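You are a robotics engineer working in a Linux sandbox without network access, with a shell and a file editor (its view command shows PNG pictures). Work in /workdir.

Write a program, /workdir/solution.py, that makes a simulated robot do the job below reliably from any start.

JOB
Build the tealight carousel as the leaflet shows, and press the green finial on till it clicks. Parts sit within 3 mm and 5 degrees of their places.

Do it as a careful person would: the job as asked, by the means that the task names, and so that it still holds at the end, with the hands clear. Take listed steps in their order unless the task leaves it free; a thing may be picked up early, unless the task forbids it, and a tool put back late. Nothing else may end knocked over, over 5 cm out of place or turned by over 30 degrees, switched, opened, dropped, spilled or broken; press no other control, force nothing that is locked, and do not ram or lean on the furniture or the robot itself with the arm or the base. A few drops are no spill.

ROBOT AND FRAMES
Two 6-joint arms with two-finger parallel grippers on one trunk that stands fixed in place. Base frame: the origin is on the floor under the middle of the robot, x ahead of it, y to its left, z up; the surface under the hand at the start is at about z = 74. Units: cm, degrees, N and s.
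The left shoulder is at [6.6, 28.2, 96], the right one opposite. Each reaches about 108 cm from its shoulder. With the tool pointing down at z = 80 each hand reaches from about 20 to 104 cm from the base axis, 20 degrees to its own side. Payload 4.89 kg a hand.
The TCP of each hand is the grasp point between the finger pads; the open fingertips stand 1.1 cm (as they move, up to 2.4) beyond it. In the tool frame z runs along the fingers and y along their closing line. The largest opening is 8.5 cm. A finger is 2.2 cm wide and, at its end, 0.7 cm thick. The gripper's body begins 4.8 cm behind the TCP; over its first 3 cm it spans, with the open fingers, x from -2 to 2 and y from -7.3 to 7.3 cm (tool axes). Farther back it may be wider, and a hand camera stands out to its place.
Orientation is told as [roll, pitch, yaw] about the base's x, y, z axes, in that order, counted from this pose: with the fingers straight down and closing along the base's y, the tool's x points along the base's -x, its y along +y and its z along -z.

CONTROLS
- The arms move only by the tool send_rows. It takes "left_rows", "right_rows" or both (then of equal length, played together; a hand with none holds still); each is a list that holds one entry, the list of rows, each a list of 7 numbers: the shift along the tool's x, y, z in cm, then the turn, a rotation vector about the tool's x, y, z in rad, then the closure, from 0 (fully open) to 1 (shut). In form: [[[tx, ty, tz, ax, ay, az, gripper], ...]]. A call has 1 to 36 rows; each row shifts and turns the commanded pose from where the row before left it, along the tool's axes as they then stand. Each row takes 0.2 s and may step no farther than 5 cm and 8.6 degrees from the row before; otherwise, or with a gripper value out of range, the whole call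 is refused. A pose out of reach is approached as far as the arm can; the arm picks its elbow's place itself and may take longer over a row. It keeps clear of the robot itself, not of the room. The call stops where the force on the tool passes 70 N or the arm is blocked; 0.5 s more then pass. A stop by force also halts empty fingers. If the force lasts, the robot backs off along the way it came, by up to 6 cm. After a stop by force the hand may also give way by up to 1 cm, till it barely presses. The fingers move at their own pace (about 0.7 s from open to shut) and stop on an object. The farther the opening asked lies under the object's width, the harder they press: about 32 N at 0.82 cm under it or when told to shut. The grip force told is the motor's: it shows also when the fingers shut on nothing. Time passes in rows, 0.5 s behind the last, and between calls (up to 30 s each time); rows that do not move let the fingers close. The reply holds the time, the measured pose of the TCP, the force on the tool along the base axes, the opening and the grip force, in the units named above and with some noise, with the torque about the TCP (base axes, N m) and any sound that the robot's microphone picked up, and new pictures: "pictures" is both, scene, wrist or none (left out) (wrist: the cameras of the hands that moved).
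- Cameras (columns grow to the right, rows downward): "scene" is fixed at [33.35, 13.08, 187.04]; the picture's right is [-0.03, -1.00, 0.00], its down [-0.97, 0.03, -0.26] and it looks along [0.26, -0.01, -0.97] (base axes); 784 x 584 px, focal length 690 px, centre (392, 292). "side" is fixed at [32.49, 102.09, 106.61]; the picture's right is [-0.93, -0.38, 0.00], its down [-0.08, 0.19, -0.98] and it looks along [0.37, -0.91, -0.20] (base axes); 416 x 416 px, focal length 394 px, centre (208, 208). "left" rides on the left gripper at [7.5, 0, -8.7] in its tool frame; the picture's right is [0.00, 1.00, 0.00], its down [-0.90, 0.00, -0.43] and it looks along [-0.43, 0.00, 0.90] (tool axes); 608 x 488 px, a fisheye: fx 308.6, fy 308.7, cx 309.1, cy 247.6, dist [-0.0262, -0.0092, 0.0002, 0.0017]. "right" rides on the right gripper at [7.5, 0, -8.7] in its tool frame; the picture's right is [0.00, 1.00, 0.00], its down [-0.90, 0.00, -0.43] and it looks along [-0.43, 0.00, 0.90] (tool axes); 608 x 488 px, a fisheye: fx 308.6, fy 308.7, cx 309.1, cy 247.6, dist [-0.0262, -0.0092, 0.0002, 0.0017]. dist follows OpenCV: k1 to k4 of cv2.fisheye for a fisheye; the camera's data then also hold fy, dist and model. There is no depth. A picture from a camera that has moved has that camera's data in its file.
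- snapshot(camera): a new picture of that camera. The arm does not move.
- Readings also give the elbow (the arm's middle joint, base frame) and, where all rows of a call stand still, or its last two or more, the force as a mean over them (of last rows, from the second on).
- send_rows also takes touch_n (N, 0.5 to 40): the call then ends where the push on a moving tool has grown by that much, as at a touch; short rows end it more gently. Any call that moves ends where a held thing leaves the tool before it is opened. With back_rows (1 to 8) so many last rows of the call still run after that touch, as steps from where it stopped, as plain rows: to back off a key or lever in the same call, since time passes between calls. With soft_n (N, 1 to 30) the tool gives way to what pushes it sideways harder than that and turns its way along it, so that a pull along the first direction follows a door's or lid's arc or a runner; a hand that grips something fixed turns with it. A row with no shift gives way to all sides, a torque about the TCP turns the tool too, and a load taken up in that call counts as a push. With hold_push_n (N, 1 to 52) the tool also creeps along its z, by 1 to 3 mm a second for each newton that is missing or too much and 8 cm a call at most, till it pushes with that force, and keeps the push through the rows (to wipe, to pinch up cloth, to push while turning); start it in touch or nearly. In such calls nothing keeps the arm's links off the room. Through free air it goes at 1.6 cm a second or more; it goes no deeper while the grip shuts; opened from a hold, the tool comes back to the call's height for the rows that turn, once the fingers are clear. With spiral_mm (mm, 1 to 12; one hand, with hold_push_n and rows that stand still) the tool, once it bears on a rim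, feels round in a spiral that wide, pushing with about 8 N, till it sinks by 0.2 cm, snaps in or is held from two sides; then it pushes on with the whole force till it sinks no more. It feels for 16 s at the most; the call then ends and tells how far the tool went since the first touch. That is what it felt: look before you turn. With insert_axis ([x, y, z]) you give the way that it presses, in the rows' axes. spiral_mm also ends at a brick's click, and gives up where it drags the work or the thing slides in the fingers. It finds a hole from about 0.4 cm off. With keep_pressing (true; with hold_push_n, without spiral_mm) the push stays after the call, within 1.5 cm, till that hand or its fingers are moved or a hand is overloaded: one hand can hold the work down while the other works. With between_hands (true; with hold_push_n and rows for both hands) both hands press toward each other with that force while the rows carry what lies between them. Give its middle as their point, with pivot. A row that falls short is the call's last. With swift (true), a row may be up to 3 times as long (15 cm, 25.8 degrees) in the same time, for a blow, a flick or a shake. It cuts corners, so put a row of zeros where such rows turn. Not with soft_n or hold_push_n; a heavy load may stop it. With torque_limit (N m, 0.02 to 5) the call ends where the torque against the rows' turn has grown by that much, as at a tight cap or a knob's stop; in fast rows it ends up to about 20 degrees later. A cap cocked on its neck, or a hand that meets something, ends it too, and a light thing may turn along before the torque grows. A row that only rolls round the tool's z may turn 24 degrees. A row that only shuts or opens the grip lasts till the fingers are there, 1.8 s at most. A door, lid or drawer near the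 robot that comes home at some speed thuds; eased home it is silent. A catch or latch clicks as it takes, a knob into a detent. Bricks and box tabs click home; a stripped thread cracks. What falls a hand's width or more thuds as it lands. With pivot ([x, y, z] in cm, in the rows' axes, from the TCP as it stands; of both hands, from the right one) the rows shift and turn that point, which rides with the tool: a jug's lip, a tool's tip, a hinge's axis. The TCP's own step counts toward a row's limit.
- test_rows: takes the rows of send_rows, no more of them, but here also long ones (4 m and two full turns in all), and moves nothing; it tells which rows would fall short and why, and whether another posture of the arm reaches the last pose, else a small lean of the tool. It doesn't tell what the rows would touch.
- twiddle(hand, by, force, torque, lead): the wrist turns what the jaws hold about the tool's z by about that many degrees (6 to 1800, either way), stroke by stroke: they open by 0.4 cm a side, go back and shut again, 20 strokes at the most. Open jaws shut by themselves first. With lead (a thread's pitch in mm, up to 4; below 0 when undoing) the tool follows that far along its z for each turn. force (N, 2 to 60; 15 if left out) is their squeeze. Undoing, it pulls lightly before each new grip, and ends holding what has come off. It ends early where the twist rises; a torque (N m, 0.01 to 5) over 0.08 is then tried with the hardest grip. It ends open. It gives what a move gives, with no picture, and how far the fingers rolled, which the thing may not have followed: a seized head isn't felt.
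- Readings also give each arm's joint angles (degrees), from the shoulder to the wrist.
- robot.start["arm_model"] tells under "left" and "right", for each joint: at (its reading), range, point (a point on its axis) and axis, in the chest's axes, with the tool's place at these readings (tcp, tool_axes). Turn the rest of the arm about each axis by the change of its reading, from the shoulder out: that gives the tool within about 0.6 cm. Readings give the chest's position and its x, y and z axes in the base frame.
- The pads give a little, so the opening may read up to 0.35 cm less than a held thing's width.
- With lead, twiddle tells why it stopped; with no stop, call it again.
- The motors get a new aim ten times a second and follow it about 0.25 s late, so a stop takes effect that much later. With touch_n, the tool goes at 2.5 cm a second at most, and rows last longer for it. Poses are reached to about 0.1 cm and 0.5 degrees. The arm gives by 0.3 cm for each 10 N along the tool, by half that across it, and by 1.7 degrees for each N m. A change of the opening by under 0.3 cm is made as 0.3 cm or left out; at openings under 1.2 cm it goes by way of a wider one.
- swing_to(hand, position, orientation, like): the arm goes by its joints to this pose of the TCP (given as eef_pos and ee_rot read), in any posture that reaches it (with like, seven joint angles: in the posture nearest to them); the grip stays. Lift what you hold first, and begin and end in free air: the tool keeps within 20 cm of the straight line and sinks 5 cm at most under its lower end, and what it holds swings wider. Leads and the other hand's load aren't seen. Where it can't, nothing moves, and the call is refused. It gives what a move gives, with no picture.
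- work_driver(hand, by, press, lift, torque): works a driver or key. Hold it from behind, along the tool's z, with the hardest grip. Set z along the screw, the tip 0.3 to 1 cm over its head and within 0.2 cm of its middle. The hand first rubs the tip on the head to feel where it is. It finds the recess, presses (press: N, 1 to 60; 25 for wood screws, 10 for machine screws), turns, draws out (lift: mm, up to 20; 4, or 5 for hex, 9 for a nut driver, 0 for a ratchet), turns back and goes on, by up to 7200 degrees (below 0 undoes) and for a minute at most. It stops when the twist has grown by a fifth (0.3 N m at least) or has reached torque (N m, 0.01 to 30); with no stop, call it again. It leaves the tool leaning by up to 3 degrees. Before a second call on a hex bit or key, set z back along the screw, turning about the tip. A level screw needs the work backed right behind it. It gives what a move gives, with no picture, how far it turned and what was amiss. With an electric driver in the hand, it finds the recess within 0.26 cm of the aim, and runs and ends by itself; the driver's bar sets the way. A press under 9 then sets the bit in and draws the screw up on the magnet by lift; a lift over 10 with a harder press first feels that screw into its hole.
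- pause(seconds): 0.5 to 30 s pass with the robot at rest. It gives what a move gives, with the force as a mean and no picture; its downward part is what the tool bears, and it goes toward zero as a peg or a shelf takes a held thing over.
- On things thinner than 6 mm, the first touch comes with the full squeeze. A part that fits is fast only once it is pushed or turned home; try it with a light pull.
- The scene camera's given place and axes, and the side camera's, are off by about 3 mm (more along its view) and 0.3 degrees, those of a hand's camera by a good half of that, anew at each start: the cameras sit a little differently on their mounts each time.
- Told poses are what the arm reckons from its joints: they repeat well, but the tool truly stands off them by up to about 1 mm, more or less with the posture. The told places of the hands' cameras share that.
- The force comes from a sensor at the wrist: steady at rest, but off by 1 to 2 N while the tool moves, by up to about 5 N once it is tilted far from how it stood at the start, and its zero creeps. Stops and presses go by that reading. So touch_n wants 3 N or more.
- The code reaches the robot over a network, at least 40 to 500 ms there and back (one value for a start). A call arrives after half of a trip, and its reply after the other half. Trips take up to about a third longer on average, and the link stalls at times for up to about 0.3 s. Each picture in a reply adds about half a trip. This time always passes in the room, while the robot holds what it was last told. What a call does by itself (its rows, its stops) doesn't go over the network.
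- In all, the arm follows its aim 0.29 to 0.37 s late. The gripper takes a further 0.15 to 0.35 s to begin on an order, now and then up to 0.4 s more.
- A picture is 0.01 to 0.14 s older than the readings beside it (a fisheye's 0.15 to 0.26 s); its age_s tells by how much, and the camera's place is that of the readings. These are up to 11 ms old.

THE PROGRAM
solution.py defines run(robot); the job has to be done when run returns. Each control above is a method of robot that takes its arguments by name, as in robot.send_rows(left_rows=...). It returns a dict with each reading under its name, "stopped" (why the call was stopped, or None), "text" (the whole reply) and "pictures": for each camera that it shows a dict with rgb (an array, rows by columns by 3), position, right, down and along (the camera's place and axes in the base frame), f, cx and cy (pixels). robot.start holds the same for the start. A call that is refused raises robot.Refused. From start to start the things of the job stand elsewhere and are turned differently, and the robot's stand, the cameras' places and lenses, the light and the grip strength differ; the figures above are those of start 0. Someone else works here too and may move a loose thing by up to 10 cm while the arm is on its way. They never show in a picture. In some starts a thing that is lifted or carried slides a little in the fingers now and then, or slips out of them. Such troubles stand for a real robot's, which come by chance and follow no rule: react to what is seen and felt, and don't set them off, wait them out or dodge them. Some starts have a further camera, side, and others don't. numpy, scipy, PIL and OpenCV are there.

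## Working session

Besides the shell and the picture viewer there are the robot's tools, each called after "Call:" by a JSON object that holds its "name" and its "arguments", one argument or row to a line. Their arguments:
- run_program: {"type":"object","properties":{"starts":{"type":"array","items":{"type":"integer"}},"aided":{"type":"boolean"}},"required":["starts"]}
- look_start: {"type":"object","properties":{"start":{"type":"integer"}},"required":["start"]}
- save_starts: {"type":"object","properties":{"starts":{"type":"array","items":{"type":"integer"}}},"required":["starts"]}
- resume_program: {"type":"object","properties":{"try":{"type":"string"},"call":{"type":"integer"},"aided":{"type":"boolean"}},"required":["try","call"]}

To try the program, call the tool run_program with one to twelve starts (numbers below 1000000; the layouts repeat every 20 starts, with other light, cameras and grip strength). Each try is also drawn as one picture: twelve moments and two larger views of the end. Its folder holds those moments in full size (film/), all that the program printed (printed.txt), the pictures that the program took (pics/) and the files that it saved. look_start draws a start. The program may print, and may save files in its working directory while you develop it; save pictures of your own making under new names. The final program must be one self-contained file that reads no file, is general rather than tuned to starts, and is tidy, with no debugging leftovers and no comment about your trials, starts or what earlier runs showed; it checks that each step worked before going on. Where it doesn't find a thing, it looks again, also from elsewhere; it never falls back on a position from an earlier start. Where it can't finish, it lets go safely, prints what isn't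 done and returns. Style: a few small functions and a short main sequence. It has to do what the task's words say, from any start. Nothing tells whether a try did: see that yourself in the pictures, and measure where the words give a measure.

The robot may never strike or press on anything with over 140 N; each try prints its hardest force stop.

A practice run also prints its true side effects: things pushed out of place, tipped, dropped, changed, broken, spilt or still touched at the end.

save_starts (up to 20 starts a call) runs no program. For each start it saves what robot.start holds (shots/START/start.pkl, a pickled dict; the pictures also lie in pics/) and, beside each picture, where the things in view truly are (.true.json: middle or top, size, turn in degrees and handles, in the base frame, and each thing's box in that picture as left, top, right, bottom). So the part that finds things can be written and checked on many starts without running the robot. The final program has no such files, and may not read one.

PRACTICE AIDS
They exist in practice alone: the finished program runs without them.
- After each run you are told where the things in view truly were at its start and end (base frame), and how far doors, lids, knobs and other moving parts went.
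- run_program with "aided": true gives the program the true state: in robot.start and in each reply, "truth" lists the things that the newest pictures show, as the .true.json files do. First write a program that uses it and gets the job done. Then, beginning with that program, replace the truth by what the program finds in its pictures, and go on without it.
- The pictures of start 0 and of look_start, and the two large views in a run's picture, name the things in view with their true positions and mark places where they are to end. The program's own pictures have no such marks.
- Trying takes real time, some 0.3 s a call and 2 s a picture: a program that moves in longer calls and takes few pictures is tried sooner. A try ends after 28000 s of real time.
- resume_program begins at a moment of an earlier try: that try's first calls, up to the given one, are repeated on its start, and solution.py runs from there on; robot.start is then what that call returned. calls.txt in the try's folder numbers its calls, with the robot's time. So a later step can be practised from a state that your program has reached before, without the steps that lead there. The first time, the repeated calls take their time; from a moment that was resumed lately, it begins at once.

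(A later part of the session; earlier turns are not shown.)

```bash
cd /workdir/dev; cat p1_geometry.py p2_robot.py p6_hand.py
```

```text
"""Builds the tealight carousel: tealights, mast, spindle, hub, vanes and finial, in that order.

The fixed camera finds the parts and the hand cameras measure them. A part that lies on its side is
passed from one hand to the other, so that it can be put in from above. Units: cm, degrees and N.
"""
import functools
import itertools
from collections import Counter, namedtuple

import cv2
import numpy as np
from scipy.spatial import ConvexHull, cKDTree
from scipy.spatial.transform import Rotation

X, Y, Z = np.eye(3)
TABLE = 74.0


# ---------------------------------------------------------------- poses (4 x 4 matrices)

def pose(position=(0, 0, 0), axes=np.eye(3)):
    T = np.eye(4)
    T[:3, 3], T[:3, :3] = position, axes
    return T


def shift(x=0.0, y=0.0, z=0.0):
    return pose((x, y, z))


def twist(step):
    """The pose of a six-vector: a shift, then a rotation vector in rad."""
    return pose(step[:3], cv2.Rodrigues(np.array(step[3:6], float))[0])


def untwist(T):
    return np.r_[T[:3, 3], Rotation.from_matrix(T[:3, :3]).as_rotvec()]


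def turn(axis, degrees):
    return twist(np.r_[0, 0, 0, np.radians(degrees) * np.asarray(axis)])


def inv(T):
    return np.linalg.inv(T)


def apply(T, points):
    """The points moved by a pose, or by each pose of a stack."""
    moved = np.asarray(points, float) @ np.swapaxes(T[..., :3, :3], -1, -2)
    return moved + (T[:3, 3] if T.ndim == 2 else T[:, None, :3, 3])


def norm(v):
    return np.linalg.norm(v, axis=-1)


def dot(a, b):
    return np.sum(a * b, -1)


def unit(v):
    return v / (norm(v)[..., None] + 1e-12)


def angle(a, b):
    return np.degrees(np.arccos(np.clip(dot(unit(a), unit(b)), -1, 1)))


def heading(T):
    return np.degrees(np.arctan2(T[1, 0], T[0, 0]))


def near(A, B, distance, degrees):
    way = untwist(inv(A) @ B)
    return norm(way[:3]) < distance and np.degrees(norm(way[3:])) < degrees


def wrap(degrees, period=360.0):
    return (degrees + period / 2) % period - period / 2


def aligning(a, b):
    """The least turn that takes direction a to direction b."""
    axis = np.cross(a, b)
    return turn(unit(axis) if norm(axis) > 1e-9 else X, angle(a, b))


def between(start, end, step):
    """Poses along the straight way from start (left out) to end."""
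    way = untwist(inv(start) @ end)
    count = int(max(norm(way[:3]), np.degrees(norm(way[3:])) / 4) / step) + 1
    return [start @ twist(way * k / count) for k in range(1, count + 1)]


# ---------------------------------------------------------------- shapes

def box(x, y, z):
    return np.array(list(itertools.product(x, y, z)), float)


def circle(radius, z, sides=40):
    a = np.linspace(0, 2 * np.pi, sides, endpoint=False)
    return np.c_[radius * np.cos(a), radius * np.sin(a), np.full(sides, z)]


def lathe(*profile, sides=40):
    return np.vstack([circle(radius, z, sides) for radius, z in profile])


def square(half, z):
    return circle(half * np.sqrt(2), z, 8)[1::2]


def edge_samples(a, b, normal_1, normal_2, pitch):
    """Rows of point, tangent and the two faces' normals, along the edge from a to b."""
    count = max(1, round(norm(b - a) / pitch))
    points = a + np.outer((np.arange(count) + 0.5) / count, b - a)
    return np.hstack([points, np.tile(np.r_[unit(b - a), normal_1, normal_2], (count, 1))])


class Shape:
    """Convex solids, with the rims of holes as level outlines that run anticlockwise seen from outside."""

    def __init__(self, solids, rims=(), pitch=0.15):
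        self.solids, self.rims, self.pitch = [np.asarray(solid, float) for solid in solids], rims, pitch
        self.hulls = [ConvexHull(solid) for solid in self.solids]
        self.planes = [np.unique(hull.equations.round(5), axis=0) for hull in self.hulls]
        self.corners = np.vstack(self.solids)
        self.middle = (self.corners.min(0) + self.corners.max(0)) / 2
        self.radius = norm(self.corners - self.middle).max()

    def edges(self):
        rows = []
        for hull in self.hulls:
            for face, others in enumerate(hull.neighbors):
                for corner, other in enumerate(others):
                    normals = hull.equations[[face, other], :3]
                    if face < other and normals[0] @ normals[1] < 0.99999:
                        ends = hull.points[np.delete(hull.simplices[face], corner)]
                        rows.append(edge_samples(*ends, *normals, self.pitch))
        for rim in self.rims:
            out = unit(np.cross(rim[1] - rim[0], rim[2] - rim[1]))
            for a, b in zip(rim, np.roll(rim, -1, 0)):
                rows.append(edge_samples(a, b, out, np.cross(out, unit(b - a)), self.pitch))
        return np.vstack(rows).reshape(-1, 4, 3)

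    @functools.cache
    def surface(self, pitch):
        """Points all over the surface, about pitch apart."""
        cloud = [self.corners]
        for solid, planes in zip(self.solids, self.planes):
            ticks = [np.linspace(a, b, int((b - a) / pitch) + 2) for a, b in zip(solid.min(0), solid.max(0))]
            points = np.stack(np.meshgrid(*ticks), -1).reshape(-1, 3)
            for _ in range(3):
                height = points @ planes[:, :3].T + planes[:, 3]
                near = np.abs(height.max(1)) < pitch / 2
                points = (points - height.max(1)[:, None] * planes[height.argmax(1), :3])[near]
            cloud.append(points)
        return np.vstack(cloud)

    def hides(self, points, eye, grow=-0.02):
        """Which of the points lie in or behind this shape as seen from eye, all in its own frame."""
        hidden = np.zeros(len(points), bool)
        for planes in self.planes:
            height = points @ planes[:, :3].T + planes[:, 3] - grow
            slope = (eye - points) @ planes[:, :3].T + 1e-12
            crossing = -height / slope
            enter = np.where(slope < 0, crossing, 0).max(1)
            hidden |= np.maximum(enter, 0) < np.where(slope > 0, crossing, 1).min(1)
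        return hidden
from p1_geometry import *


# ---------------------------------------------------------------- the robot's build

SIDES = {"left": 1, "right": -1}
DOWN = pose(axes=np.diag([-1.0, 1.0, -1.0]))
CAMERA = shift(7.5, 0, -8.7) @ turn(Y, -25.47) @ turn(Z, 90)
LIMITS = np.array([(-170, 170), (-54, 112), (14, 160), (-66, 273), (18, 162), (-175, 175)])
UPPER_ARM, FOREARM, OFFSET, WRIST, TOOL = 42.5, 39.2, 13.35, 10.0, 24.2
OPEN = 8.53


def fingertip(gap):
    """How far the fingertips stand beyond the TCP."""
    return np.sqrt(5.7 ** 2 - (gap / 2 - 0.6) ** 2) - 3.29


def pads(gap, tip):
    outline = [(1.07, tip - 3.72), (1.07, tip - 0.4), (0.95, tip - 0.12), (0.67, tip)]
    return [[(a * x, b * (gap / 2 + y), z) for x, z in outline for y in (0, 0.67) for a in (1, -1)] for b in (1, -1)]


@functools.cache
def gripper(gap):
    """The shapes of the fingers, of the body and of the camera, in the tool's frame."""
    h, tip = gap / 2, fingertip(gap)
    backs = [box((-1.07, 1.07), (s * (h + 0.6), s * (h + 1.35)), (tip - 3.8, tip - 0.6)) for s in (1, -1)]
    linkage = [(h + 0.05, tip - 3.75), (h + 1.4, tip - 3.6), (h + 2.9, tip - 4.4), (6.2 + h / 4, -6.3 - 0.65 * h),
               (4, -9.5), (0.6 + h / 10, -6)]
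    body = [[(x, s * y, z) for y, z in linkage for x in (-1.95, 1.95)] for s in (1, -1)]
    body += [box((-2, 2), (-4.2, 4.2), (-7.8, -4.8)), lathe((4, -14.2), (4, -7.8), sides=12),
             box((-5.2, -2.8), (-2, 2), (-12, -8.2))]
    return Shape(pads(gap, tip) + backs), Shape(body), Shape([box((3.5, 9.8), (-1.6, 1.6), (-12.5, -8.1))])


@functools.cache
def open_pads():
    """The edges of the open finger pads that show clearly in the hand's own camera."""
    shape, eye = Shape(pads(8.51, 1.065), pitch=0.05), CAMERA[:3, 3]
    points, _, first, second = shape.edges.transpose(1, 0, 2)
    contour = (dot(eye - points, first) > 0) != (dot(eye - points, second) > 0)
    shape.edges = shape.edges[contour & ((points[:, 2] > 0.06) | (points[:, 0] < -1) & (points[:, 2] > -2.1))]
    return shape


def arm_frame(side, q1):
    """The shoulder's centre, and the level directions along and across the arm's plane."""
    a = np.radians(-side * q1)
    along, across = np.c_[np.cos(a), np.sin(a), 0 * a], np.c_[-np.sin(a), np.cos(a), 0 * a]
    return np.array([6.0, 42.0 * side, 96.0]), along, across


def joints_for(side, tools):
    """The six joint angles for each tool pose, elbow up; NaN where it is out of reach."""
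    tools = np.reshape(tools, (-1, 4, 4))
    axis, tool_x = tools[:, :3, 2], tools[:, :3, 0]
    wrist = tools[:, :3, 3] - TOOL * axis - arm_frame(side, 0.0)[0]
    with np.errstate(invalid="ignore"):
        q1 = -np.degrees(side * np.arctan2(wrist[:, 1], wrist[:, 0]) + np.arcsin(OFFSET / norm(wrist[:, :2])))
        _, along, across = arm_frame(side, q1)
        link = unit(np.cross(axis, across))
        reach, height = dot(wrist - WRIST * link, along), (wrist - WRIST * link)[:, 2]
        q3 = np.arccos((reach ** 2 + height ** 2 - UPPER_ARM ** 2 - FOREARM ** 2) / (2 * UPPER_ARM * FOREARM))
        q2 = np.arctan2(reach, height) - np.arctan2(FOREARM * np.sin(q3), UPPER_ARM + FOREARM * np.cos(q3))
        q4 = q2 + q3 - np.arctan2(-link[:, 2], dot(link, along))
        q5 = np.arccos(-side * dot(axis, across))
        q6 = -side * np.arctan2(dot(np.cross(tool_x, link), axis), -dot(link, tool_x))
    joints = np.c_[q1, np.degrees(np.c_[q2, q3, q4, q5, q6])]
    joints[~np.all((joints > LIMITS[:, 0] + 4) & (joints < LIMITS[:, 1] - 4), 1)] = np.nan
    return joints


def arm_at(side, joints):
    """For each row of joint angles: the tool's pose, and the centres of balls that fill the arm."""
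    joints = np.reshape(joints, (-1, 6))
    shoulder, along, across = arm_frame(side, joints[:, 0])
    q2, q3, q4, q5, q6 = np.radians(joints[:, 1:].T[..., None])
    inward = -side * across
    elbow = shoulder + UPPER_ARM * (along * np.sin(q2) + Z * np.cos(q2))
    forearm = elbow + FOREARM * (along * np.sin(q2 + q3) + Z * np.cos(q2 + q3))
    link = along * np.cos(q2 + q3 - q4) - Z * np.sin(q2 + q3 - q4)
    wrist = forearm + OFFSET * inward + WRIST * link
    axis = inward * np.cos(q5) + np.cross(across, link) * np.sin(q5)
    tool_x = -link * np.cos(q6) + side * np.cross(axis, link) * np.sin(q6)
    tools = np.tile(np.eye(4), (len(joints), 1, 1))
    tools[:, :3] = np.stack([tool_x, np.cross(axis, tool_x), axis, wrist + TOOL * axis], -1)
    limbs = [(shoulder + 13.8 * inward, elbow + 13.8 * inward, 8), (elbow + 15 * inward, elbow - inward, 4),
             (elbow, forearm, 9), (forearm - 2 * inward, forearm + OFFSET * inward, 4),
             (wrist - 12.5 * link, wrist, 4), (wrist - 2.5 * axis, wrist + 8 * axis, 4)]
    balls = [a + (b - a) * share for a, b, count in limbs for share in np.linspace(0, 1, count)]
    return tools, np.stack(balls, 1)


BALL_RADII = np.r_[np.full(12, 7.0), np.full(9, 5.5), np.full(12, 4.8)]
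from p5_find import *


# ---------------------------------------------------------------- the hands and what is known of the room

BALLS = {r: Shape([lathe((0.4, -0.92), (0.92, -0.4), (0.92, 0.4), (0.4, 0.92), sides=10) * r]) for r in set(BALL_RADII)}


class Trouble(Exception):
    """A step that did not work, and is to be tried again from a new look."""


class Hand:
    """One arm. grip is the pose of the held thing in the tool's frame, and width its width between the pads.

    trail is its last route. whim is the share of chance in its plans; it grows with each failure, so that the
    next go differs.
    """

    def __init__(self, robot, name):
        self.robot, self.name, self.side = robot, name, SIDES[name]
        self.held, self.grip, self.width, self.opening = None, None, None, OPEN
        self.camera, self.calibrations, self.whim, self.sounds = CAMERA, [], 0.0, ""
        self.home = shift(33, 58 * self.side, 106) @ DOWN
        self.trail = np.array([self.home, self.home])
        self.read(robot.start)

    def read(self, reply):
        axes = Rotation.from_euler("xyz", reply[self.name + "_ee_rot"], degrees=True).as_matrix()
        self.tool = pose(reply[self.name + "_eef_pos"], axes) @ DOWN
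        self.joints = np.delete(reply[self.name + "_joint angles"], 2)
        self.gap, self.force, self.reply = reply[self.name + "_finger_gap"], reply[self.name + "_force"], reply
        self.sounds += reply.get("text", "").partition("heard:")[2].partition("\n")[0]
        if self.held:
            self.held.pose = self.tool @ self.grip

    def rows(self, poses):
        """The argument that asks for a row to each of the poses."""
        way, closure = [self.tool, *poses], float(np.clip(1 - self.opening / OPEN, 0, 1))
        return {self.name + "_rows": [[[*map(float, untwist(inv(a) @ b)), closure] for a, b in zip(way, way[1:])]]}

    def can_follow(self, poses):
        """Whether the robot itself finds the way within reach and clear of its own body."""
        try:
            return "fall short" not in self.robot.test_rows(**self.rows(poses[::-(len(poses) // 36 + 1)][::-1]))["text"]
        except self.robot.Refused:
            return False

    def follow(self, poses, pictures="none", **options):
        """Takes the tool through the poses, a row for each; False if it was stopped or fell short."""
        for first in range(0, len(poses), 36):
            way, gap = poses[first:first + 36], self.gap
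            self.read(self.robot.send_rows(**self.rows(way), pictures=pictures, **options))
            if self.held and ("left the tool" in self.reply["text"] or self.gap < max(self.opening, 0) + 0.07 < gap - 0.07):
                part, self.held = self.held, None
                part.pose = shift(z=TABLE + 1 - part.middle[2]) @ part.pose
                raise Trouble(f"the {part.kind.name} slipped out of the {self.name} hand")
            if self.reply["stopped"] or not near(self.tool, way[-1], 1, 3):
                return False
        return True

    def feel(self, goal, step):
        """Moves toward the goal, unless it touches something first."""
        return self.follow(between(self.tool, goal, step), touch_n=4)

    def go(self, poses):
        if not self.follow(poses):
            raise Trouble(f"the {self.name} hand did not get there: {self.reply['stopped'] or 'it fell short'}")

    def move(self, goal, step):
        self.go(between(self.tool, goal, step))

    def set_opening(self, opening):
        self.opening = min(opening, OPEN)
        self.follow([self.tool])

    def squeeze(self, kind, width):
        """Shuts on a part, lightly on a tealight's thin cup, and tells whether the fingers met it."""
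        self.set_opening(width - (0.35 if kind is TEALIGHT else 0.9))
        return max(self.opening + 0.1, width - 0.4) < self.gap < width + 0.25 or self.gap < width < 0.3

    def hold(self, part, T, width):
        self.held, self.grip, self.width, part.pose = part, inv(self.tool) @ T, width, T

    def actual_grip(self):
        tool = inv(self.grip)
        final = self.width == self.held.kind.grips[0].width and tool[2, 2] < -0.6
        return Grip(tool, self.width, 0, final)

    def figures(self):
        """The posed shapes of the gripper and of the arm."""
        balls = zip(BALL_RADII, arm_at(self.side, self.joints)[1][0])
        return [(shape, self.tool) for shape in gripper(round(max(self.gap, 0), 1))] + [
            (BALLS[radius], pose(centre)) for radius, centre in balls]

    def view(self, picture, screens=()):
        """A picture of the hand's camera. Open fingers in it tell how the camera sits on its mount."""
        view = View(picture, self.tool @ self.camera, [], self)
        if self.gap > OPEN - 0.1 and len(self.calibrations) < 9:
            view.camera = self.tool @ CAMERA
            fit = refine([view], open_pads(), self.tool, view.camera, (0.2, 0.2, 0.3, 0.1, 0.1, 0.1), (), (12, 8, 5, 3, 2, 2))
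            if fit.score > 0.6:
                self.calibrations.append(untwist(inv(CAMERA) @ inv(fit.pose) @ view.camera))
                self.camera = CAMERA @ twist(np.median(self.calibrations, 0))
        view.camera, view.screens = self.tool @ self.camera, self.figures()[:2] + list(screens)
        return view


class Cell:
    """The robot and the things around it."""

    def __init__(self, robot):
        self.robot, self.things, self.scene_error = robot, [], np.eye(4)
        self.hands = [Hand(robot, name) for name in SIDES]
        for hand in self.hands:
            hand.view(robot.start["pictures"][hand.name])
        first = self.overview(robot.start)
        self.wall, self.cloth = find_wall(first), find_cloth(first)

    @property
    def clicked(self):
        return any(sound in hand.sounds for hand in self.hands for sound in ("snap", "click"))

    def other(self, hand):
        return self.hands[hand is self.hands[0]]

    def vary(self, whim):
        for hand in self.hands:
            hand.whim += whim

    def find(self, kind):
        return next((thing for thing in self.things if thing.kind is kind), None)

    def without(self, *left_out):
        return [thing for thing in self.things if thing not in left_out]

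    def loose(self):
        return [thing for thing in self.things if not thing.host and all(thing is not hand.held for hand in self.hands)]

    def built(self, kind):
        return [thing for thing in self.things if thing.kind is kind and thing.host]

    def next_kind(self):
        return next((kind for kind in STEPS if len(self.built(kind)) < STOCK[kind]), None)

    def relocate(self, thing, T):
        """Notes a thing's new pose; what has been built onto it goes along."""
        change = T @ inv(thing.pose)
        for part in self.things:
            if part.stands_on(thing):
                part.pose = change @ part.pose

    def seats(self, kind):
        """The poses in which a part of this kind may still be put in."""
        host, poses = self.find(STEPS[kind].host), []
        for seat in host.pose @ np.array(STEPS[kind].seats) if host and (host.host or host.kind is BASE) else ():
            if all(norm(part.pose[:3, 3] - seat[:3, 3]) > 0.9 for part in self.built(kind)):
                in_step = turn(Z, heading(self.find(BASE).pose) - heading(seat)) if kind.turned else np.eye(4)
                poses += list(seat @ in_step @ kind.spins[::2 if kind is HUB else 1])
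        return np.reshape(poses, (-1, 4, 4))

    def settle(self, part):
        """Counts a part as built in if it sits in one of the free seats, and tells whether it does."""
        part.host = None
        for offset in inv(self.seats(part.kind)) @ part.pose:
            if norm(offset[:3, 3]) < 0.45 and angle(offset[:3, 2], Z) < 5.5 and (part.kind.turned or abs(heading(offset)) < 8):
                part.host, part.pose = self.find(STEPS[part.kind].host), shift(z=-offset[2, 3]) @ part.pose
                break
        return part.host is not None

    def look(self, hand):
        hand.follow([hand.tool] * 2, pictures="wrist")
        return hand.view(hand.reply["pictures"][hand.name], self.other(hand).figures())

    def overview(self, reply=None):
        picture = (reply or self.robot.snapshot(camera="scene"))["pictures"]["scene"]
        axes = Rotation.from_matrix(np.c_[picture["right"], picture["down"], picture["along"]]).as_matrix()
        return View(picture, self.scene_error @ pose(picture["position"], axes), sum((hand.figures() for hand in self.hands), []))
```

```bash
cd /workdir/dev; cat p7_plan.py
```

```text
from p6_hand import *


# ---------------------------------------------------------------- planning

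Plan = namedtuple("Plan", "cost hand grip pose")
NO_PLAN = Plan(np.inf, None, None, None)
RELEASE, HOVER = 0.7, 4.5
SETTING_DOWN = 7.0
CHANCE = np.random.default_rng(0)


class Obstacles:
    """Points to keep clear of, over a floor on which the base may stand."""

    def __init__(self, points, floor=-np.inf, base=None):
        self.tree, self.floor, self.base = cKDTree(points, leafsize=64, compact_nodes=False, balanced_tree=False), floor, base

    def distance(self, points, limit):
        on_base = self.base is not None and norm(points[..., :2] - self.base.middle[:2]) < 9.5
        return np.minimum(self.tree.query(points, distance_upper_bound=limit)[0], points[..., 2] - self.floor - 1.8 * on_base)


def obstacles(cell, left_out=None, hands=()):
    """The room, the things but the one left out, and the arms of these hands."""
    clouds = [KEEP_OFF.surface(1.2), WALL.surface(1.2) + (cell.wall - 1.2) * X, cell.cloth]
    clouds += [apply(thing.pose, thing.kind.shape.surface(np.clip(thing.kind.shape.radius / 25, 0.25, 1)))
               for thing in cell.without(left_out)]
    clouds += [apply(T, shape.surface(1.5 if shape in BALLS.values() else 0.6)) for hand in hands for shape, T in hand.figures()]
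    return Obstacles(np.vstack(clouds), TABLE, cell.find(BASE))


@functools.cache
def gripper_points(gap):
    """Points on the gripper, each with the room that it is to be left."""
    clouds = [shape.surface(pitch) for shape, pitch in zip(gripper(gap), (0.45, 1.3, 1.3))]
    return np.vstack(clouds), np.repeat((0.15, 0.8, 0.9), [len(points) for points in clouds])


def clearance(around, tools, gap, side=None, cargo=np.zeros((0, 3))):
    """For each tool pose: the spare room round the gripper, its cargo and, if a side is given, that arm."""
    points, margins = gripper_points(round(max(gap, 0), 1))
    groups = [(apply(tools, np.vstack([points, cargo])), np.r_[margins, np.zeros(len(cargo))])]
    if side:
        groups.append((arm_at(side, np.nan_to_num(joints_for(side, tools)))[1], BALL_RADII + 0.5))
    room = np.full(len(tools), 3.0)
    for points, margins in groups:
        room = np.minimum(room, (around.distance(points, 3 + margins.max()) - margins).min(1))
    return room


def crowding(room):
    """The cost of so little spare room."""
    return np.inf if room < 0 else 3 * max(0, 0.8 - room) ** 2 + 0.1 * (3 - room)


def backed(tool, *distances):
    return np.array([tool @ shift(z=-distance) for distance in distances])


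def raised(tool, *heights):
    return np.array([shift(z=height) @ tool for height in heights])


def strain(hand, ways):
    """For each way (a few tool poses): a cost for the wrist's travel and the arm's stretch; inf if out of reach."""
    joints = joints_for(hand.side, ways).reshape(len(ways), -1, 6)
    travel = np.abs(joints[:, 0] - hand.joints) @ (0.006, 0, 0, 0.002, 0.002, 0.003)
    near_limits = np.maximum(0, np.maximum(LIMITS[:, 0] + 22 - joints, joints - LIMITS[:, 1] + 22)).sum(2).max(1)
    reachable = np.isfinite(joints).all((1, 2)) & (np.ptp(joints[..., 5], axis=1) < 90)
    return np.where(reachable, travel + near_limits / 15 + hand.whim * CHANCE.random(len(ways)), np.inf)


def cheapest(costs, complete, patience):
    """The best plan: complete(index) makes the plan of one option, which costs at least costs[index].

    Once there is a plan, the search ends after so many options in a row that are no better.
    """
    best, idle = NO_PLAN, 0
    for index in np.argsort(costs):
        if costs[index] + 0.2 >= best.cost or idle > patience:
            break
        plan = complete(index)
        best, idle = (plan, 0) if plan.cost < best.cost else (best, idle + (best.cost < np.inf))
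    return best


def plan_placing(cell, around, hand, kind, grip, chosen=None):
    """The seat at which this hand best puts in a part that it holds by this grip, or the one chosen before."""
    seats, depth = cell.seats(kind), STEPS[kind].depth
    if not len(seats):
        return NO_PLAN
    ways = np.array([raised(seat @ grip.tool, min(depth / 4, 0.4), depth / 2, depth + 1, depth + 5) for seat in seats])
    costs = strain(hand, ways)
    if chosen is not None:
        costs += 2 * np.abs(seats - chosen).sum((1, 2)).clip(0, 2)

    def complete(index):
        room = clearance(around, ways[index], grip.width + RELEASE, hand.side)
        return Plan(costs[index] + (crowding(room[2]) if room.min() > -0.1 else np.inf), hand, grip, seats[index])

    return cheapest(costs, complete, 6)


def plan_meeting(cell, around, giver, first, second):
    """Where the part is best held for two grips at once: low over the table, and away from the carousel."""
    left, right = (first, second)[::giver.side]
    up, across = -unit(left.tool[:3, 2] + right.tool[:3, 2]), unit(right.tool[:3, 2] - left.tool[:3, 2])
    level = inv(pose((first.tool[:3, 3] + second.tool[:3, 3]) / 2, np.c_[np.cross(across, up), across, up]))
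    options = np.array(list(itertools.product(cell.wall - np.array([57, 49, 41]), (-20, -10, 0, 10, 20), (83, 88, 96, 104), (0, -25))))
    poses = np.array([pose(option[:3]) @ turn(Y, option[3]) @ level for option in options])
    costs = (options[:, 2] - 83) / 12 + np.abs(options[:, 3]) / 80
    costs += np.maximum(0, 24 - norm(options[:, :2] - cell.find(BASE).middle[:2])) / 10
    sides = [(hand, grip, poses[:, None] @ backed(grip.tool, 0, HOVER)) for hand, grip in ((giver, first), (cell.other(giver), second))]
    costs += sum(strain(hand, ways) for hand, _, ways in sides) / 2

    def complete(index):
        room = min(clearance(around, ways[index], grip.width + grip.spare, hand.side).min() for hand, grip, ways in sides)
        return Plan(costs[index] + crowding(room - 2), cell.other(giver), second, poses[index])

    return cheapest(costs, complete, 6)


def plan_handover(cell, around, giver, kind, first, placing):
    """The grip by which the other hand best takes a part over to put it in, and the part's pose for that."""
    seconds = [(number, grip._replace(tool=spin @ grip.tool)) for number, grip in enumerate(kind.grips) if grip.final
               for spin in kind.spins[::2]]
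    apart = np.array([angle(first.tool[:3, 2], grip.tool[:3, 2]) for _, grip in seconds])
    costs = np.where(np.abs(apart - 92) < 45, [grip.cost for _, grip in seconds] + ((apart - 85) / 50) ** 2, np.inf)
    holding = Obstacles(np.vstack([apply(tool, gripper_points(round(first.width + extra, 1))[0]) for extra, tool in
                                   zip((0, RELEASE, RELEASE), backed(first.tool, 0, 0, 2))]))

    def complete(index):
        number, second = seconds[index]
        cost = costs[index] + placing(cell.other(giver), number)
        if cost < np.inf:
            cost += crowding(clearance(holding, backed(second.tool, 0, 1.5, 4), second.width + second.spare).min())
        meeting = plan_meeting(cell, around, giver, first, second) if cost < np.inf else NO_PLAN
        return meeting._replace(cost=cost + meeting.cost / 4)

    return cheapest(costs, complete, 3)


def placing_costs(cell, around, kind):
    """What it costs a hand to put a part in by each of its kind's grips, worked out when first asked for."""
    return functools.cache(lambda hand, number: plan_placing(cell, around, hand, kind, kind.grips[number]).cost)


def plan_pick(cell, part):
    """The hand and the grip to pick a part up with, so that it can be put in, if need be by the other hand."""
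    kind, around = part.kind, obstacles(cell, part)
    level = turn(Z, np.degrees(np.arctan2(part.pose[2, 1], part.pose[2, 0])) * kind.turned * (abs(part.pose[2, 2]) < 0.97))
    options = [(hand, number, grip._replace(tool=level @ spin @ grip.tool)) for number, grip in enumerate(kind.grips)
               for spin in kind.spins for hand in cell.hands if (part.pose @ level @ spin @ grip.tool)[2, 2] < -0.45]
    tools = part.pose @ np.array([grip.tool for _, _, grip in options])
    ways = np.concatenate([tools[:, None] @ backed(np.eye(4), 0, 1, 2.5, HOVER), (shift(z=4) @ tools)[:, None]], 1)
    costs = (angle(tools[:, :3, 2], -Z) / 45) ** 2 + [grip.cost + 2.5 * (not grip.final) for _, _, grip in options]
    costs += np.where([hand is cell.hands[0] for hand, _, _ in options], *[strain(hand, ways) for hand in cell.hands])
    placing = placing_costs(cell, around, kind)

    @functools.cache
    def onward(hand, number):
        grip = kind.grips[number]
        if grip.final and placing(hand, number) < np.inf:
            return placing(hand, number)
        return 2.5 * grip.final + min(plan_handover(cell, around, hand, kind, grip, placing).cost, SETTING_DOWN)

    def complete(index):
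        hand, number, grip = options[index]
        room = clearance(around, ways[index, :1], grip.width)[0]
        for spare, penalty in ((grip.spare, 0), (0.6, 3)) if room > 0 else ():
            cost = penalty + crowding(room) + crowding(clearance(around, ways[index], grip.width + spare, hand.side).min())
            if cost < np.inf:
                return Plan(costs[index] + cost + onward(hand, number), hand, grip._replace(spare=spare), part.pose)
        return NO_PLAN

    return cheapest(costs + 0.5, complete, 60 if kind.turned else 12)


def plan_setting_down(cell, around, hand, grip):
    """A free spot within easy reach, and a way for the held part to rest there."""
    kind = hand.held.kind
    rests = [rest for rest in kind.rests if apply(rest, kind.shape.corners)[:, 2].min() < 0.5]
    rests = np.array([rest @ spin for rest in rests[::3] for spin in kind.spins if (rest @ spin @ grip.tool)[2, 2] < -0.45]
                     + [rest @ spin for rest in rests if abs(rest[2, 2]) > 0.99 for spin in kind.spins])
    spots = box(cell.wall - np.arange(33, 60, 4), range(-28, 33, 4), [TABLE])
    roomy = np.minimum(around.tree.query(spots + Z)[0], 13) - np.abs(spots[:, 1]) / 20
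    roomy += np.minimum(norm(spots - cell.find(BASE).pose[:3, 3]), 22)
    poses = np.concatenate([pose(spot) @ rests for spot in spots[np.argsort(-roomy)[:3]]])
    ways = np.array([raised(T @ grip.tool, 0.1, 2, 5) for T in poses])
    costs = strain(hand, ways) + (angle(ways[:, 0, :3, 2], -Z) / 45) ** 2 + np.repeat((0, 0.2, 0.4), len(rests))
    costs += 5 * (poses[:, 2, 2] < -0.5)

    def complete(index):
        room = clearance(around, ways[index], grip.width + RELEASE, hand.side).min()
        return Plan(costs[index] + crowding(room + 0.1), hand, grip, poses[index])

    return cheapest(costs, complete, 6)


def plan_view(cell, point, distance, sights, screens):
    """An empty hand and a tool pose whose camera shows the point past the screens, from about one of the sights."""
    around = obstacles(cell, hands=[hand for hand in cell.hands if hand.held])
    leans = [np.eye(4)] + [turn(axis, tilt) for axis in circle(1, 0, 8) for tilt in (20, 40, 60)]
    tools = np.array([pose(point) @ lean @ turn(Z, yaw) @ DOWN @ shift(z=-distance - extra)
                      for lean in leans for yaw in range(0, 360, 30) for extra in (0, 5)])
    eyes, hands = (tools @ CAMERA)[:, :3, 3] - point, [hand for hand in cell.hands if not hand.held]
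    costs = (angle(eyes[:, None], sights).min(1) / 30) ** 2 + (angle(tools[:, :3, 2], -Z) / 50) ** 2 + norm(eyes) / 15
    for thing, grow in itertools.product(screens, (0, 0.8)):
        costs += 2 * thing.kind.shape.hides(apply(inv(thing.pose), point + eyes), apply(inv(thing.pose), point + Z), grow)
    costs = np.concatenate([costs + strain(hand, tools[:, None]) for hand in hands])

    def complete(index):
        hand, tool = hands[index // len(tools)], tools[index % len(tools)]
        return Plan(costs[index] + crowding(clearance(around, tool[None], OPEN, hand.side)[0] - 1.5), hand, None, tool)

    return cheapest(costs, complete, 12)


def plan_pressing(cell, top):
    """A hand and a tool pose that set the shut fingertips on a point, as upright as can be."""
    around, tools = obstacles(cell), []
    for yaw, tilt in itertools.product(range(0, 360, 30), TILTS):
        lowest = np.array([0.7 * np.sign(tilt), 0, fingertip(0)])
        tools.append(pose(top) @ turn(Z, yaw) @ DOWN @ turn(Y, -tilt) @ pose(-lowest))
    ways = np.array([raised(tool, 0.5, 3, -2) for tool in tools])
    costs = np.concatenate([(angle(ways[:, 0, :3, 2], -Z) / 15) ** 2 + strain(hand, ways) for hand in cell.hands])

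    def complete(index):
        hand, number = cell.hands[index // len(tools)], index % len(tools)
        return Plan(costs[index] + crowding(clearance(around, ways[number, :2], 0, hand.side).min()), hand, None, tools[number])

    return cheapest(costs, complete, 6)


def rows_along(side, waypoints):
    """Tool poses a row apart on the way through these joint angles, slower near both ends."""
    fine = np.vstack([np.linspace(a, b, 60) for a, b in zip(waypoints, waypoints[1:])])
    tools = arm_at(side, fine)[0]
    turns = Rotation.from_matrix(tools[:-1, :3, :3].swapaxes(1, 2) @ tools[1:, :3, :3]).magnitude()
    progress = np.r_[0, np.cumsum(np.maximum(norm(np.diff(tools[:, :3, 3], axis=0)) / 3.5, np.degrees(turns) / 6.5))]
    speeds = np.minimum(1, 0.4 * np.minimum(np.arange(1, int(progress[-1]) + 4), np.arange(int(progress[-1]) + 3, 0, -1)))
    marks = np.r_[0, np.cumsum(speeds)] * progress[-1] / speeds.sum()
    return arm_at(side, np.stack([np.interp(marks, progress, column) for column in fine.T], 1))[0]


def detours(hand, goal):
    """Joint angles from the tool to the goal: straight on, then by ever higher ways, then by ways drawn by chance."""
    def joints_near(tool, joints, otherwise):
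        found = joints_for(hand.side, tool)[0]
        return found if np.abs(found - joints).max() < 70 else otherwise

    start, end = hand.joints, joints_for(hand.side, goal)[0]
    yield start, end
    bends = [(0 * Z, 0 * Z), (-10 * Z, 0 * Z)] + [(0 * Z, swerve) for swerve in circle(12, 0, 4) if hand.held]
    plain = [(rise, back, back, swerve) for rise in (0, 3, 6, 10, 16, 24, 34) for back, swerve in bends]
    drawn = [(CHANCE.uniform(-10, 30), *CHANCE.normal([-5 * Z, -5 * Z, 0 * Z], [[5], [5], [12]])) for _ in range(120)]
    for rise, *retreats, swerve in plain + drawn:
        vias, top = [], max(hand.tool[2, 3], goal[2, 3]) + rise
        for joints, tool in zip((start, end), (hand.tool @ pose(retreats[0]), goal @ pose(retreats[1]))):
            behind, lift = joints_near(tool, joints, joints), max(0, top - tool[2, 3])
            vias.append([behind, joints_near(shift(z=lift) @ tool, behind, behind - lift * np.array([0, 1, 0, 1, 0, 0]))])
        middle = (vias[0][1] + vias[1][1]) / 2
        middle = joints_near(pose(swerve) @ arm_at(hand.side, middle)[0][0], middle, middle)
        yield np.clip([start, *vias[0], middle, *vias[1][::-1], end], *LIMITS.T)


def routes(cell, hand, goal):
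    """Tool poses to the goal: first ways with ample room, which may shrink toward the ends, then tighter ones."""
    around, tight = obstacles(cell, hand.held, [cell.other(hand)]), []
    cargo = apply(hand.grip, hand.held.kind.shape.surface(0.6)) if hand.held else np.zeros((0, 3))
    retrace = [hand.trail[::-1]] * int(near(hand.tool, hand.trail[-1], 0.5, 2) and near(goal, hand.trail[0], 0.5, 2))
    for number, tools in enumerate(itertools.chain(retrace, (rows_along(hand.side, way) for way in detours(hand, goal)))):
        room = clearance(around, tools, hand.width if hand.held else hand.opening, hand.side, cargo)
        room[:7] = np.minimum(room[:7], clearance(around, tools[:7], hand.gap))
        caution = min(1, (42 / (number + 1)) ** 1.5)
        needed = np.min([room[end] + 0.15 * caution * norm(tools[:, :3, 3] - tools[end, :3, 3]) for end in (0, -1)], 0)
        if np.all(room > np.minimum(needed, 0.8 + 1.7 * caution) - 0.2):
            yield tools
        elif np.all(room > np.minimum(needed, 0.3) - 0.2):
            tight.append((np.exp(-room).sum(), number, tools))
    yield from (tools for _, _, tools in sorted(tight))


def plan_route(cell, hand, goal):
    if np.isnan(joints_for(hand.side, goal)).any():
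        raise Trouble(f"the {hand.name} hand does not reach its goal")
    for tools in routes(cell, hand, goal):
        if hand.can_follow([*tools[1:-1], goal]):
            hand.trail = tools
            return [*(hand.tool @ inv(tools[0]) @ tools[1:2]), *tools[2:-1], goal]
    raise Trouble(f"the {hand.name} hand has no free way")
```

```bash
cd /workdir/dev; cat p8_job.py
```

```text
from p7_plan import *
from dbg import log


# ---------------------------------------------------------------- moving and looking

def travel(cell, hand, goal):
    hand.go(between(hand.tool, goal, 1.0) if near(hand.tool, goal, 1.5, 6) else plan_route(cell, hand, goal))


def park(cell, *hands):
    for hand in hands:
        if not hand.held and norm(hand.tool[:3, 3] - hand.home[:3, 3]) > 2:
            travel(cell, hand, hand.home)


def look_at(cell, point, distance, sights=(Z,), screens=()):
    plan = plan_view(cell, point, distance, np.array(sights), screens)
    if not plan.hand:
        raise Trouble("no hand gets a view")
    park(cell, cell.other(plan.hand))
    plan.hand.opening = OPEN
    travel(cell, plan.hand, plan.pose)
    return cell.look(plan.hand)


def sights_of(thing):
    """From where a thing is best seen. Only one end, seen aslant, tells which way up a mast or a tealight is."""
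    axis = thing.pose[:3, 2]
    return [Z] if thing.kind not in (MAST, TEALIGHT) else circle(1, 1.8, 12) if abs(axis[2]) > 0.5 else [Z + axis, Z - axis]


def locate(cell, thing, distance=11.0):
    """Finds a thing from close by, looking from two sides if it does not simply rest on the table."""
    kind, others = thing.kind, [other for other in cell.things if not other.stands_on(thing) and other.kind is not LEAFLET]
    views, poses = [look_at(cell, thing.middle, distance, sights_of(thing), others)], resting_poses(kind, thing.middle, others)
    if kind in STEPS:
        poses += [seat for seat in cell.seats(kind) if norm(apply(seat, kind.shape.middle) - thing.middle) < 3]
    fit = identify(views, kind, poses, 3, others)
    log("locate", views[0], fit, kind)
    if fit.score < (0.65 if kind is MAST else 0.75) and kind in STEPS:
        aside = [sight for sight in circle(1, 1.1, 12) if angle(sight, views[0].eye - thing.middle) > 35]
        views.append(look_at(cell, thing.middle, distance, aside, others))
        point = likeliest_point(views, kind, others, thing.middle)
        fit = identify(views, kind, tumbled_poses(kind, point), kind.shape.radius, others)
        log("tumbled", views, fit, kind)
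        if fit.score < 0.65:
            fit = best([Fit(fit.score - 0.1, fit.pose), find_by_edges(views, kind, point, others)])
            log("edges", views, fit, kind)
    if fit.score < (0.5 if kind in STEPS else 0.6):
        return False
    cell.relocate(thing, turned_like(kind, by_wick(views, kind, fit.pose), thing.pose))
    log("wick", None, kind is TEALIGHT and (by_wick.log, round(thing.pose[2, 2], 1))) if kind is TEALIGHT else 0
    for other in cell.loose():
        if other.kind is not LEAFLET and 0 < norm(other.middle - thing.middle) < other.kind.shape.radius + 11:
            fit = judge(views, other.kind, other.pose, pose(other.middle), (0.5, 0.5, 0.04, 0.5, 0.5, 3),
                        cell.without(other), (10, 7, 4, 3, 2))
            if fit.score > 0.65:
                cell.relocate(other, fit.pose)
    return True


def turned_like(kind, T, before):
    """Of the poses that look like T, the one nearest to the pose before."""
    if kind not in SYMMETRY or min(T[2, 2], before[2, 2]) < 0.9:
        return T
    return T @ turn(Z, heading(before) - heading(T) - wrap(heading(before) - heading(T), SYMMETRY[kind]))


def survey(cell):
    """Checks the loose things in the fixed camera's picture, and searches it for those that have moved."""
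    def moved():
        return [thing for thing in cell.loose() if not still_there(view, thing, cell.without(thing))]

    view = cell.overview()
    if len(cell.things) == sum(STOCK.values()) and not moved():
        return
    park(cell, *cell.hands)
    view, base = cell.overview(), cell.find(BASE)
    gone = moved()
    if not base:
        cell.wall, cell.cloth = find_wall(view), np.vstack([cell.cloth, find_cloth(view)])
    log("moved", None, [(thing.kind.name, thing.middle.round(1)) for thing in gone])
    cell.things = cell.without(*gone)
    for kind, count in STOCK.items():
        earlier = [thing for thing in gone if thing.kind is kind]
        others = [thing for thing in cell.things if not any(thing.stands_on(old) for old in earlier)]
        found = search(view, kind, count - sum(thing.kind is kind for thing in cell.things), others)
        cell.things += found + earlier[len(found):]
        if kind is BASE and earlier and found:
            cell.things[-1] = base
            cell.relocate(base, turned_like(BASE, found[0].pose, base.pose))
    log("survey", view, cell.things)
    if not cell.find(BASE):
        raise Trouble("the base is not in sight")
    if base in (None, *gone):
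        seen = cell.find(BASE).middle
        if locate(cell, cell.find(BASE), 14) and not base:
            cell.scene_error = pose(cell.find(BASE).middle - seen)
            for thing in cell.without(cell.find(BASE)):
                thing.pose = cell.scene_error @ thing.pose


def sightings(cell, kind):
    """Where loose parts of a kind seem to be: in the fixed camera's pictures, then in a hand's, all over the table."""
    for _ in range(3):
        survey(cell)
        loose = [thing for thing in cell.loose() if thing.kind is kind]
        yield from sorted(loose, key=lambda thing: 50 * thing.tries + norm(thing.middle - cell.find(BASE).middle))[:1]
    spots = box(range(34, 95, 18), range(-40, 60, 22), [TABLE])
    for spot in spots[np.argsort(norm(spots - cell.find(BASE).middle))]:
        for part in search(look_at(cell, spot, 16), kind, 1, cell.things):
            cell.things.append(part)
            yield part


def seek(cell, kind):
    for part in sightings(cell, kind):
        if locate(cell, part):
            return part
        cell.things.remove(part)
        cell.vary(0.4)
    raise Trouble(f"no loose {kind.name} is in sight")


def measure(cell, view, thing, sideways, height, tilt):
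    """Refines the pose of a thing that is where it is thought to be, with so much doubt, unless it is hidden."""
    def refined(poses):
        return best(judge([view], kind, T, pose(T[:3, 3]), (sideways, sideways, height, tilt, tilt, spin), others) for T in poses)

    kind, others = thing.kind, cell.without(thing)
    spin = 3 if kind is not HUB else 8 if len(cell.built(VANE)) < 6 else 0.1  # Only open holes show the hub's turn.
    if len(view.outline(kind.shape, thing.pose, others)[0]) < 40:
        return
    fit = refined(thing.pose @ turn(Z, yaw) for yaw in ((0, -2, 2) if kind is BASE else [0]))
    if fit.score < 0.72:
        poses = [thing.pose @ turn(Z, yaw) for yaw in (range(-24, 25, 6) if kind in SYMMETRY and spin > 1 else [0])]
        other = refined(guess.pose for guess in match(view, view.evidence(kind, others), kind.marks, poses, 1.5))
        fit = other if other.score > fit.score + 0.05 else fit
    log("measure", view, fit, thing.kind, thing.pose)
    if fit.score < 0.5:
        raise Trouble(f"the {kind.name} is not where it was")
    cell.relocate(thing, fit.pose)


def check_seating(cell, view, part, height, tilt):
    part.host = None
    measure(cell, view, part, 0.1, height, tilt)
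    if not cell.settle(part):
        raise Trouble(f"the {part.kind.name} does not sit right")


def measure_held(cell, views, hand):
    part = hand.held
    fit = find_grip(views, hand, cell.without(part))
    log("held", views, fit, part.kind, part.pose, hand.tool)
    if fit.score < 0.45:
        raise Trouble(f"the {part.kind.name} does not show in the fingers")
    hand.hold(part, by_wick(views, part.kind, fit.pose), hand.width)
    log("wick", None, by_wick.log, round(part.pose[2, 2], 1)) if part.kind is TEALIGHT else 0


def look_from_beside(cell, hand, host):
    """The other hand's view of a held part, if it gets one, brought into line with the host under that part."""
    try:
        view = look_at(cell, hand.held.pose[:3, 3], 9, [side * hand.tool[:3, 1] + 0.7 * Z for side in (1, -1)])
    except Trouble:
        log("noside", None)
        return []
    fit = refine([view], host.kind.shape, host.pose, pose(host.middle), (0.12, 0.12, 0.12, 0.01, 0.01, 0.01), cell.without(host))
    log("side", view, fit, host.kind, host.pose)
    if fit.score > 0.5:
        view.camera = host.pose @ inv(fit.pose) @ view.camera
    return [view]


# ---------------------------------------------------------------- handling

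def pick(cell, part):
    part.tries += 1
    _, hand, grip, _ = plan = plan_pick(cell, part)
    if not hand:
        raise Trouble(f"the {part.kind.name} cannot be reached")
    log("pick", None, plan)
    park(cell, cell.other(hand))
    hand.opening = min(grip.width + grip.spare, OPEN)
    travel(cell, hand, part.pose @ grip.tool @ shift(z=-HOVER))
    measure(cell, cell.look(hand), part, 0.5, 0.03, 0.3)
    take(hand, part, grip)
    hand.move(shift(z=4) @ hand.tool, 0.6)
    return hand


def take(hand, part, grip):
    """Closes in on a part from just behind its grip, feeling the way, and shuts the fingers on it."""
    goal = part.pose @ grip.tool
    hand.move(goal @ shift(z=-HOVER + 1), 1.0)
    if not (hand.feel(goal, 0.4) or norm(hand.tool[:3, 3] - goal[:3, 3]) < 0.3) or not hand.squeeze(part.kind, grip.width):
        log("missed", None, hand)
        hand.set_opening(grip.width + grip.spare)
        hand.move(hand.tool @ shift(z=-HOVER), 1.0)
        raise Trouble(f"the {hand.name} hand did not get hold of the {part.kind.name}")
    log("taken", None, hand, goal)
    hand.hold(part, hand.tool @ inv(grip.tool), grip.width)


def let_go(hand, retreat):
    hand.held = None
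    hand.set_opening(max(hand.width + RELEASE, 1.4))
    hand.move(retreat, 0.8)


def hand_over(cell, giver, plan):
    """Passes the part on, unless it has slid so far that the hands would meet."""
    part, taker = giver.held, plan.hand
    park(cell, taker)
    travel(cell, giver, plan.pose @ inv(giver.grip))
    view = cell.look(giver)
    taker.opening = min(plan.grip.width + plan.grip.spare, OPEN)
    travel(cell, taker, part.pose @ plan.grip.tool @ shift(z=-HOVER))
    measure_held(cell, [view, cell.look(taker)], giver)
    tools = backed(part.pose @ plan.grip.tool, 0, 1.5, 3.5)
    if strain(taker, tools[None]) < np.inf and clearance(obstacles(cell, part, [giver]), tools, taker.opening).min() > -0.1:
        take(taker, part, plan.grip)
        let_go(giver, giver.tool @ shift(z=-HOVER))
        park(cell, giver)


def lower(hand):
    """Lowers the held part till it rests on something, and lets go."""
    height = apply(hand.held.pose, hand.held.kind.shape.corners)[:, 2].min() - TABLE
    hand.feel(shift(z=0.05 - height) @ hand.tool, 0.25)
    log("down", None, hand)
    let_go(hand, shift(z=HOVER) @ hand.tool)


def set_down(cell, hand):
    park(cell, cell.other(hand))
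    plan = plan_setting_down(cell, obstacles(cell, hand.held), hand, hand.actual_grip())
    if not plan.hand:
        raise Trouble(f"there is no room to set the {hand.held.kind.name} down")
    travel(cell, hand, shift(z=3) @ plan.pose @ inv(hand.grip))
    lower(hand)


def under_rotor(cell, part):
    return norm((part.middle - cell.find(BASE).middle)[:2]) < 17.5 and part.tries < 5


def uncover(cell, part):
    """Takes the mast and the tealights off again, nearest first, till a part that fell among them can be laid out."""
    tops = cell.built(TEALIGHT) + cell.built(MAST) * (not cell.built(SPINDLE))
    for top in sorted(tops, key=lambda top: norm((top.middle - part.middle)[:2])):
        top.host = None
        set_down(cell, pick(cell, top))
        if plan_pick(cell, part).hand:
            break
    set_down(cell, pick(cell, part))


def line_up(cell, hand):
    """Brings the held part over its seat and returns that seat, or None if the grip does not suit any.

    The host is measured from a little aside, where the part hides nothing, and again from just above.
    """
    part, step = hand.held, STEPS[hand.held.kind]
    host, seat, around = cell.find(step.host), None, obstacles(cell, hand.held)
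    for height, aside in ((3.5, 4.5), (1.5, 0)):
        seat = plan_placing(cell, around, hand, part.kind, hand.actual_grip(), seat).pose
        if seat is None:
            return None
        over = seat @ shift(z=step.depth + height) @ inv(hand.grip)
        tools = np.array([pose(-share * aside * unit(over[:3, 0] * (1, 1, 0))) @ over for share in (1, 0.6, 0.3)])
        free = (clearance(around, tools, hand.width, hand.side) > 0.5) & (strain(hand, tools[:, None]) < np.inf)
        travel(cell, hand, [*tools[free], over][0])
        view = cell.look(hand)
        measure(cell, view, cell.find(BASE), 0.3, 0.03, 0.05)
        if host.kind is not BASE:
            measure(cell, view, host, 0.1, 0.03, 0.3)
        around = obstacles(cell, part)
    measure_held(cell, [view, *look_from_beside(cell, hand, host)], hand)
    park(cell, cell.other(hand))
    return plan_placing(cell, around, hand, part.kind, hand.actual_grip(), seat).pose


def square_rotor(cell, hand):
    """Turns the hub by the vane in it till it stands to the rings as in the leaflet; returns that turn."""
    hub = cell.find(HUB)
    drift = wrap(heading(hub.pose) - heading(cell.find(BASE).pose), 30)
    change = hub.pose @ turn(Z, -drift * (abs(drift) > 2)) @ inv(hub.pose)
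    hand.move(change @ hand.tool, 0.2)
    cell.relocate(hub, change @ hub.pose)
    return change


def put_in(cell, hand):
    """Lowers the held part into its seat and lets go, unless it stops short; tells whether it is in."""
    part, step = hand.held, STEPS[hand.held.kind]
    park(cell, cell.other(hand))
    seat = line_up(cell, hand)
    if seat is None:
        return False

    def tool_at(height):
        return seat @ shift(z=height) @ inv(hand.grip)

    travel(cell, hand, tool_at(step.depth + 1))
    hand.move(tool_at(step.depth + 0.35), 0.1)
    if hand.feel(tool_at(max(step.depth - 0.5, 0)), 0.08):
        hand.feel(tool_at(-0.5), 0.2)
    log("in", None, hand, inv(seat) @ part.pose)
    if (inv(seat) @ part.pose)[2, 3] > step.slack:
        hand.move(tool_at(step.depth + 2), 0.5)
        hand.whim += 0.3
        return False
    if part.kind is VANE:
        seat = square_rotor(cell, hand) @ seat
    let_go(hand, shift(z=HOVER) @ hand.tool)
    part.pose = seat
    check_seating(cell, cell.look(hand), part, 0.1, 1)
    log("seated", None, inv(seat) @ part.pose)
    return True


def install(cell, kind):
    """One go at one part: it is picked up, passed on or laid out anew as need be, and put in."""
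    log("install", None, kind.name, len(cell.built(kind)))
    for _ in range(7):
        hand = next((hand for hand in cell.hands if hand.held), None)
        if not hand:
            part = seek(cell, kind)
            if cell.settle(part):
                return
            if under_rotor(cell, part) and not cell.built(VANE) and not plan_pick(cell, part).hand:
                return uncover(cell, part)
            hand = pick(cell, part)
        around, grip = obstacles(cell, hand.held), hand.actual_grip()
        if grip.final and plan_placing(cell, around, hand, kind, grip).hand:
            if put_in(cell, hand):
                return
            continue
        plan = plan_handover(cell, around, hand, kind, grip, placing_costs(cell, around, kind))
        log("handover", None, plan)
        if plan.cost < SETTING_DOWN + 1:
            hand_over(cell, hand, plan)
        else:
            set_down(cell, hand)
    raise Trouble(f"no good grip on the {kind.name}")


def press(cell, finial):
    """Presses the finial straight down with the shut fingertips, harder step by step, till it clicks."""
    _, hand, _, tool = plan_pressing(cell, apply(finial.pose, 3.4 * Z))
    if not hand:
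        raise Trouble("no hand reaches the finial's top")
    park(cell, cell.other(hand))
    hand.opening = 0
    travel(cell, hand, shift(z=3) @ tool)
    hand.move(shift(z=0.8) @ tool, 0.4)
    idle = hand.force[2]
    hand.feel(shift(z=-0.6) @ tool, 0.1)
    down = 0.2 * unit(-Z - tool[2, 2] * tool[:3, 2])  # The arm gives twice as much along the tool as across it.
    for steps in range(1, 21):
        hand.follow([pose(down) @ hand.tool])
        log("press", None, hand, inv(tool) @ hand.tool, cell.clicked)
        if cell.clicked or hand.reply["stopped"] or hand.force[2] - idle > 54:
            break
    hand.follow(between(hand.tool, pose(-steps * down) @ hand.tool, 0.4))
    hand.move(shift(z=3) @ tool, 0.6)
    log("pressed", None, hand, [h.sounds for h in cell.hands])
    if not cell.clicked:
        raise Trouble("the finial did not click")


def inspect(cell):
    """Looks the carousel over from above; a part that is not in its place counts as loose again."""
    parts = [part for kind in STEPS for part in cell.built(kind)]
    if not parts:
        return
    view = look_at(cell, np.r_[cell.find(BASE).middle[:2], parts[-1].middle[2]], 12)
    measure(cell, view, cell.find(BASE), 0.3, 0.03, 0.05)
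    if vanes := cell.built(VANE):
        hub = cell.find(HUB)
        cell.relocate(hub, hub.pose @ turn(Z, find_turn(view, hub, vanes, cell.without(*vanes))))
    for part in parts:
        shown = [len(view.outline(*part.figure, others)[0]) for others in (cell.without(part), ())]
        if shown[0] > 0.6 * shown[1] and not (part.kind is FINIAL and cell.clicked):
            check_seating(cell, view, part, 0.02, 0.2)


def empty_hands(cell):
    for hand in cell.hands:
        if hand.held:
            set_down(cell, hand)


# ---------------------------------------------------------------- the job

def build(cell):
    """Takes stock of what is done, and does the rest in the leaflet's order."""
    survey(cell)
    empty_hands(cell)
    inspect(cell)
    while kind := cell.next_kind():
        if kind is VANE and cell.find(FINIAL) in cell.loose() and under_rotor(cell, cell.find(FINIAL)):
            set_down(cell, pick(cell, seek(cell, FINIAL)))
        else:
            install(cell, kind)
        for hand in cell.hands:
            hand.whim = 0.0
    if not cell.clicked:
        press(cell, cell.find(FINIAL))
    inspect(cell)


def withdraw(cell):
    try:
        empty_hands(cell)
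    finally:
        for hand in cell.hands:
            if hand.held:
                lower(hand)
    park(cell, *cell.hands)


def persist(cell, work, tries):
    """Takes the work up again after each trouble, till there have been so many with no part put in between."""
    failures = Counter()
    while max(failures.values(), default=0) < tries:
        try:
            return work(cell)
        except Exception as trouble:
            import traceback; isinstance(trouble, (Trouble, cell.robot.Refused)) or print(traceback.format_exc()[-300:])  # DEBUG
            print(f"Trouble: {trouble}.")
            log("TROUBLE", None, trouble, *cell.hands)
            failures[sum(thing.host is not None for thing in cell.things)] += 1
            cell.vary(0.4)


def run(robot):
    cell = Cell(robot)
    persist(cell, build, 10)
    persist(cell, withdraw, 4)
    undone = [f"{STOCK[kind] - len(cell.built(kind))} x {kind.name}" for kind in STEPS if len(cell.built(kind)) < STOCK[kind]]
    undone += ["the finial's click"] * (not cell.clicked)
    print("Not done: " + ", ".join(undone) if undone else "The carousel is built, and the finial has clicked on.")
```

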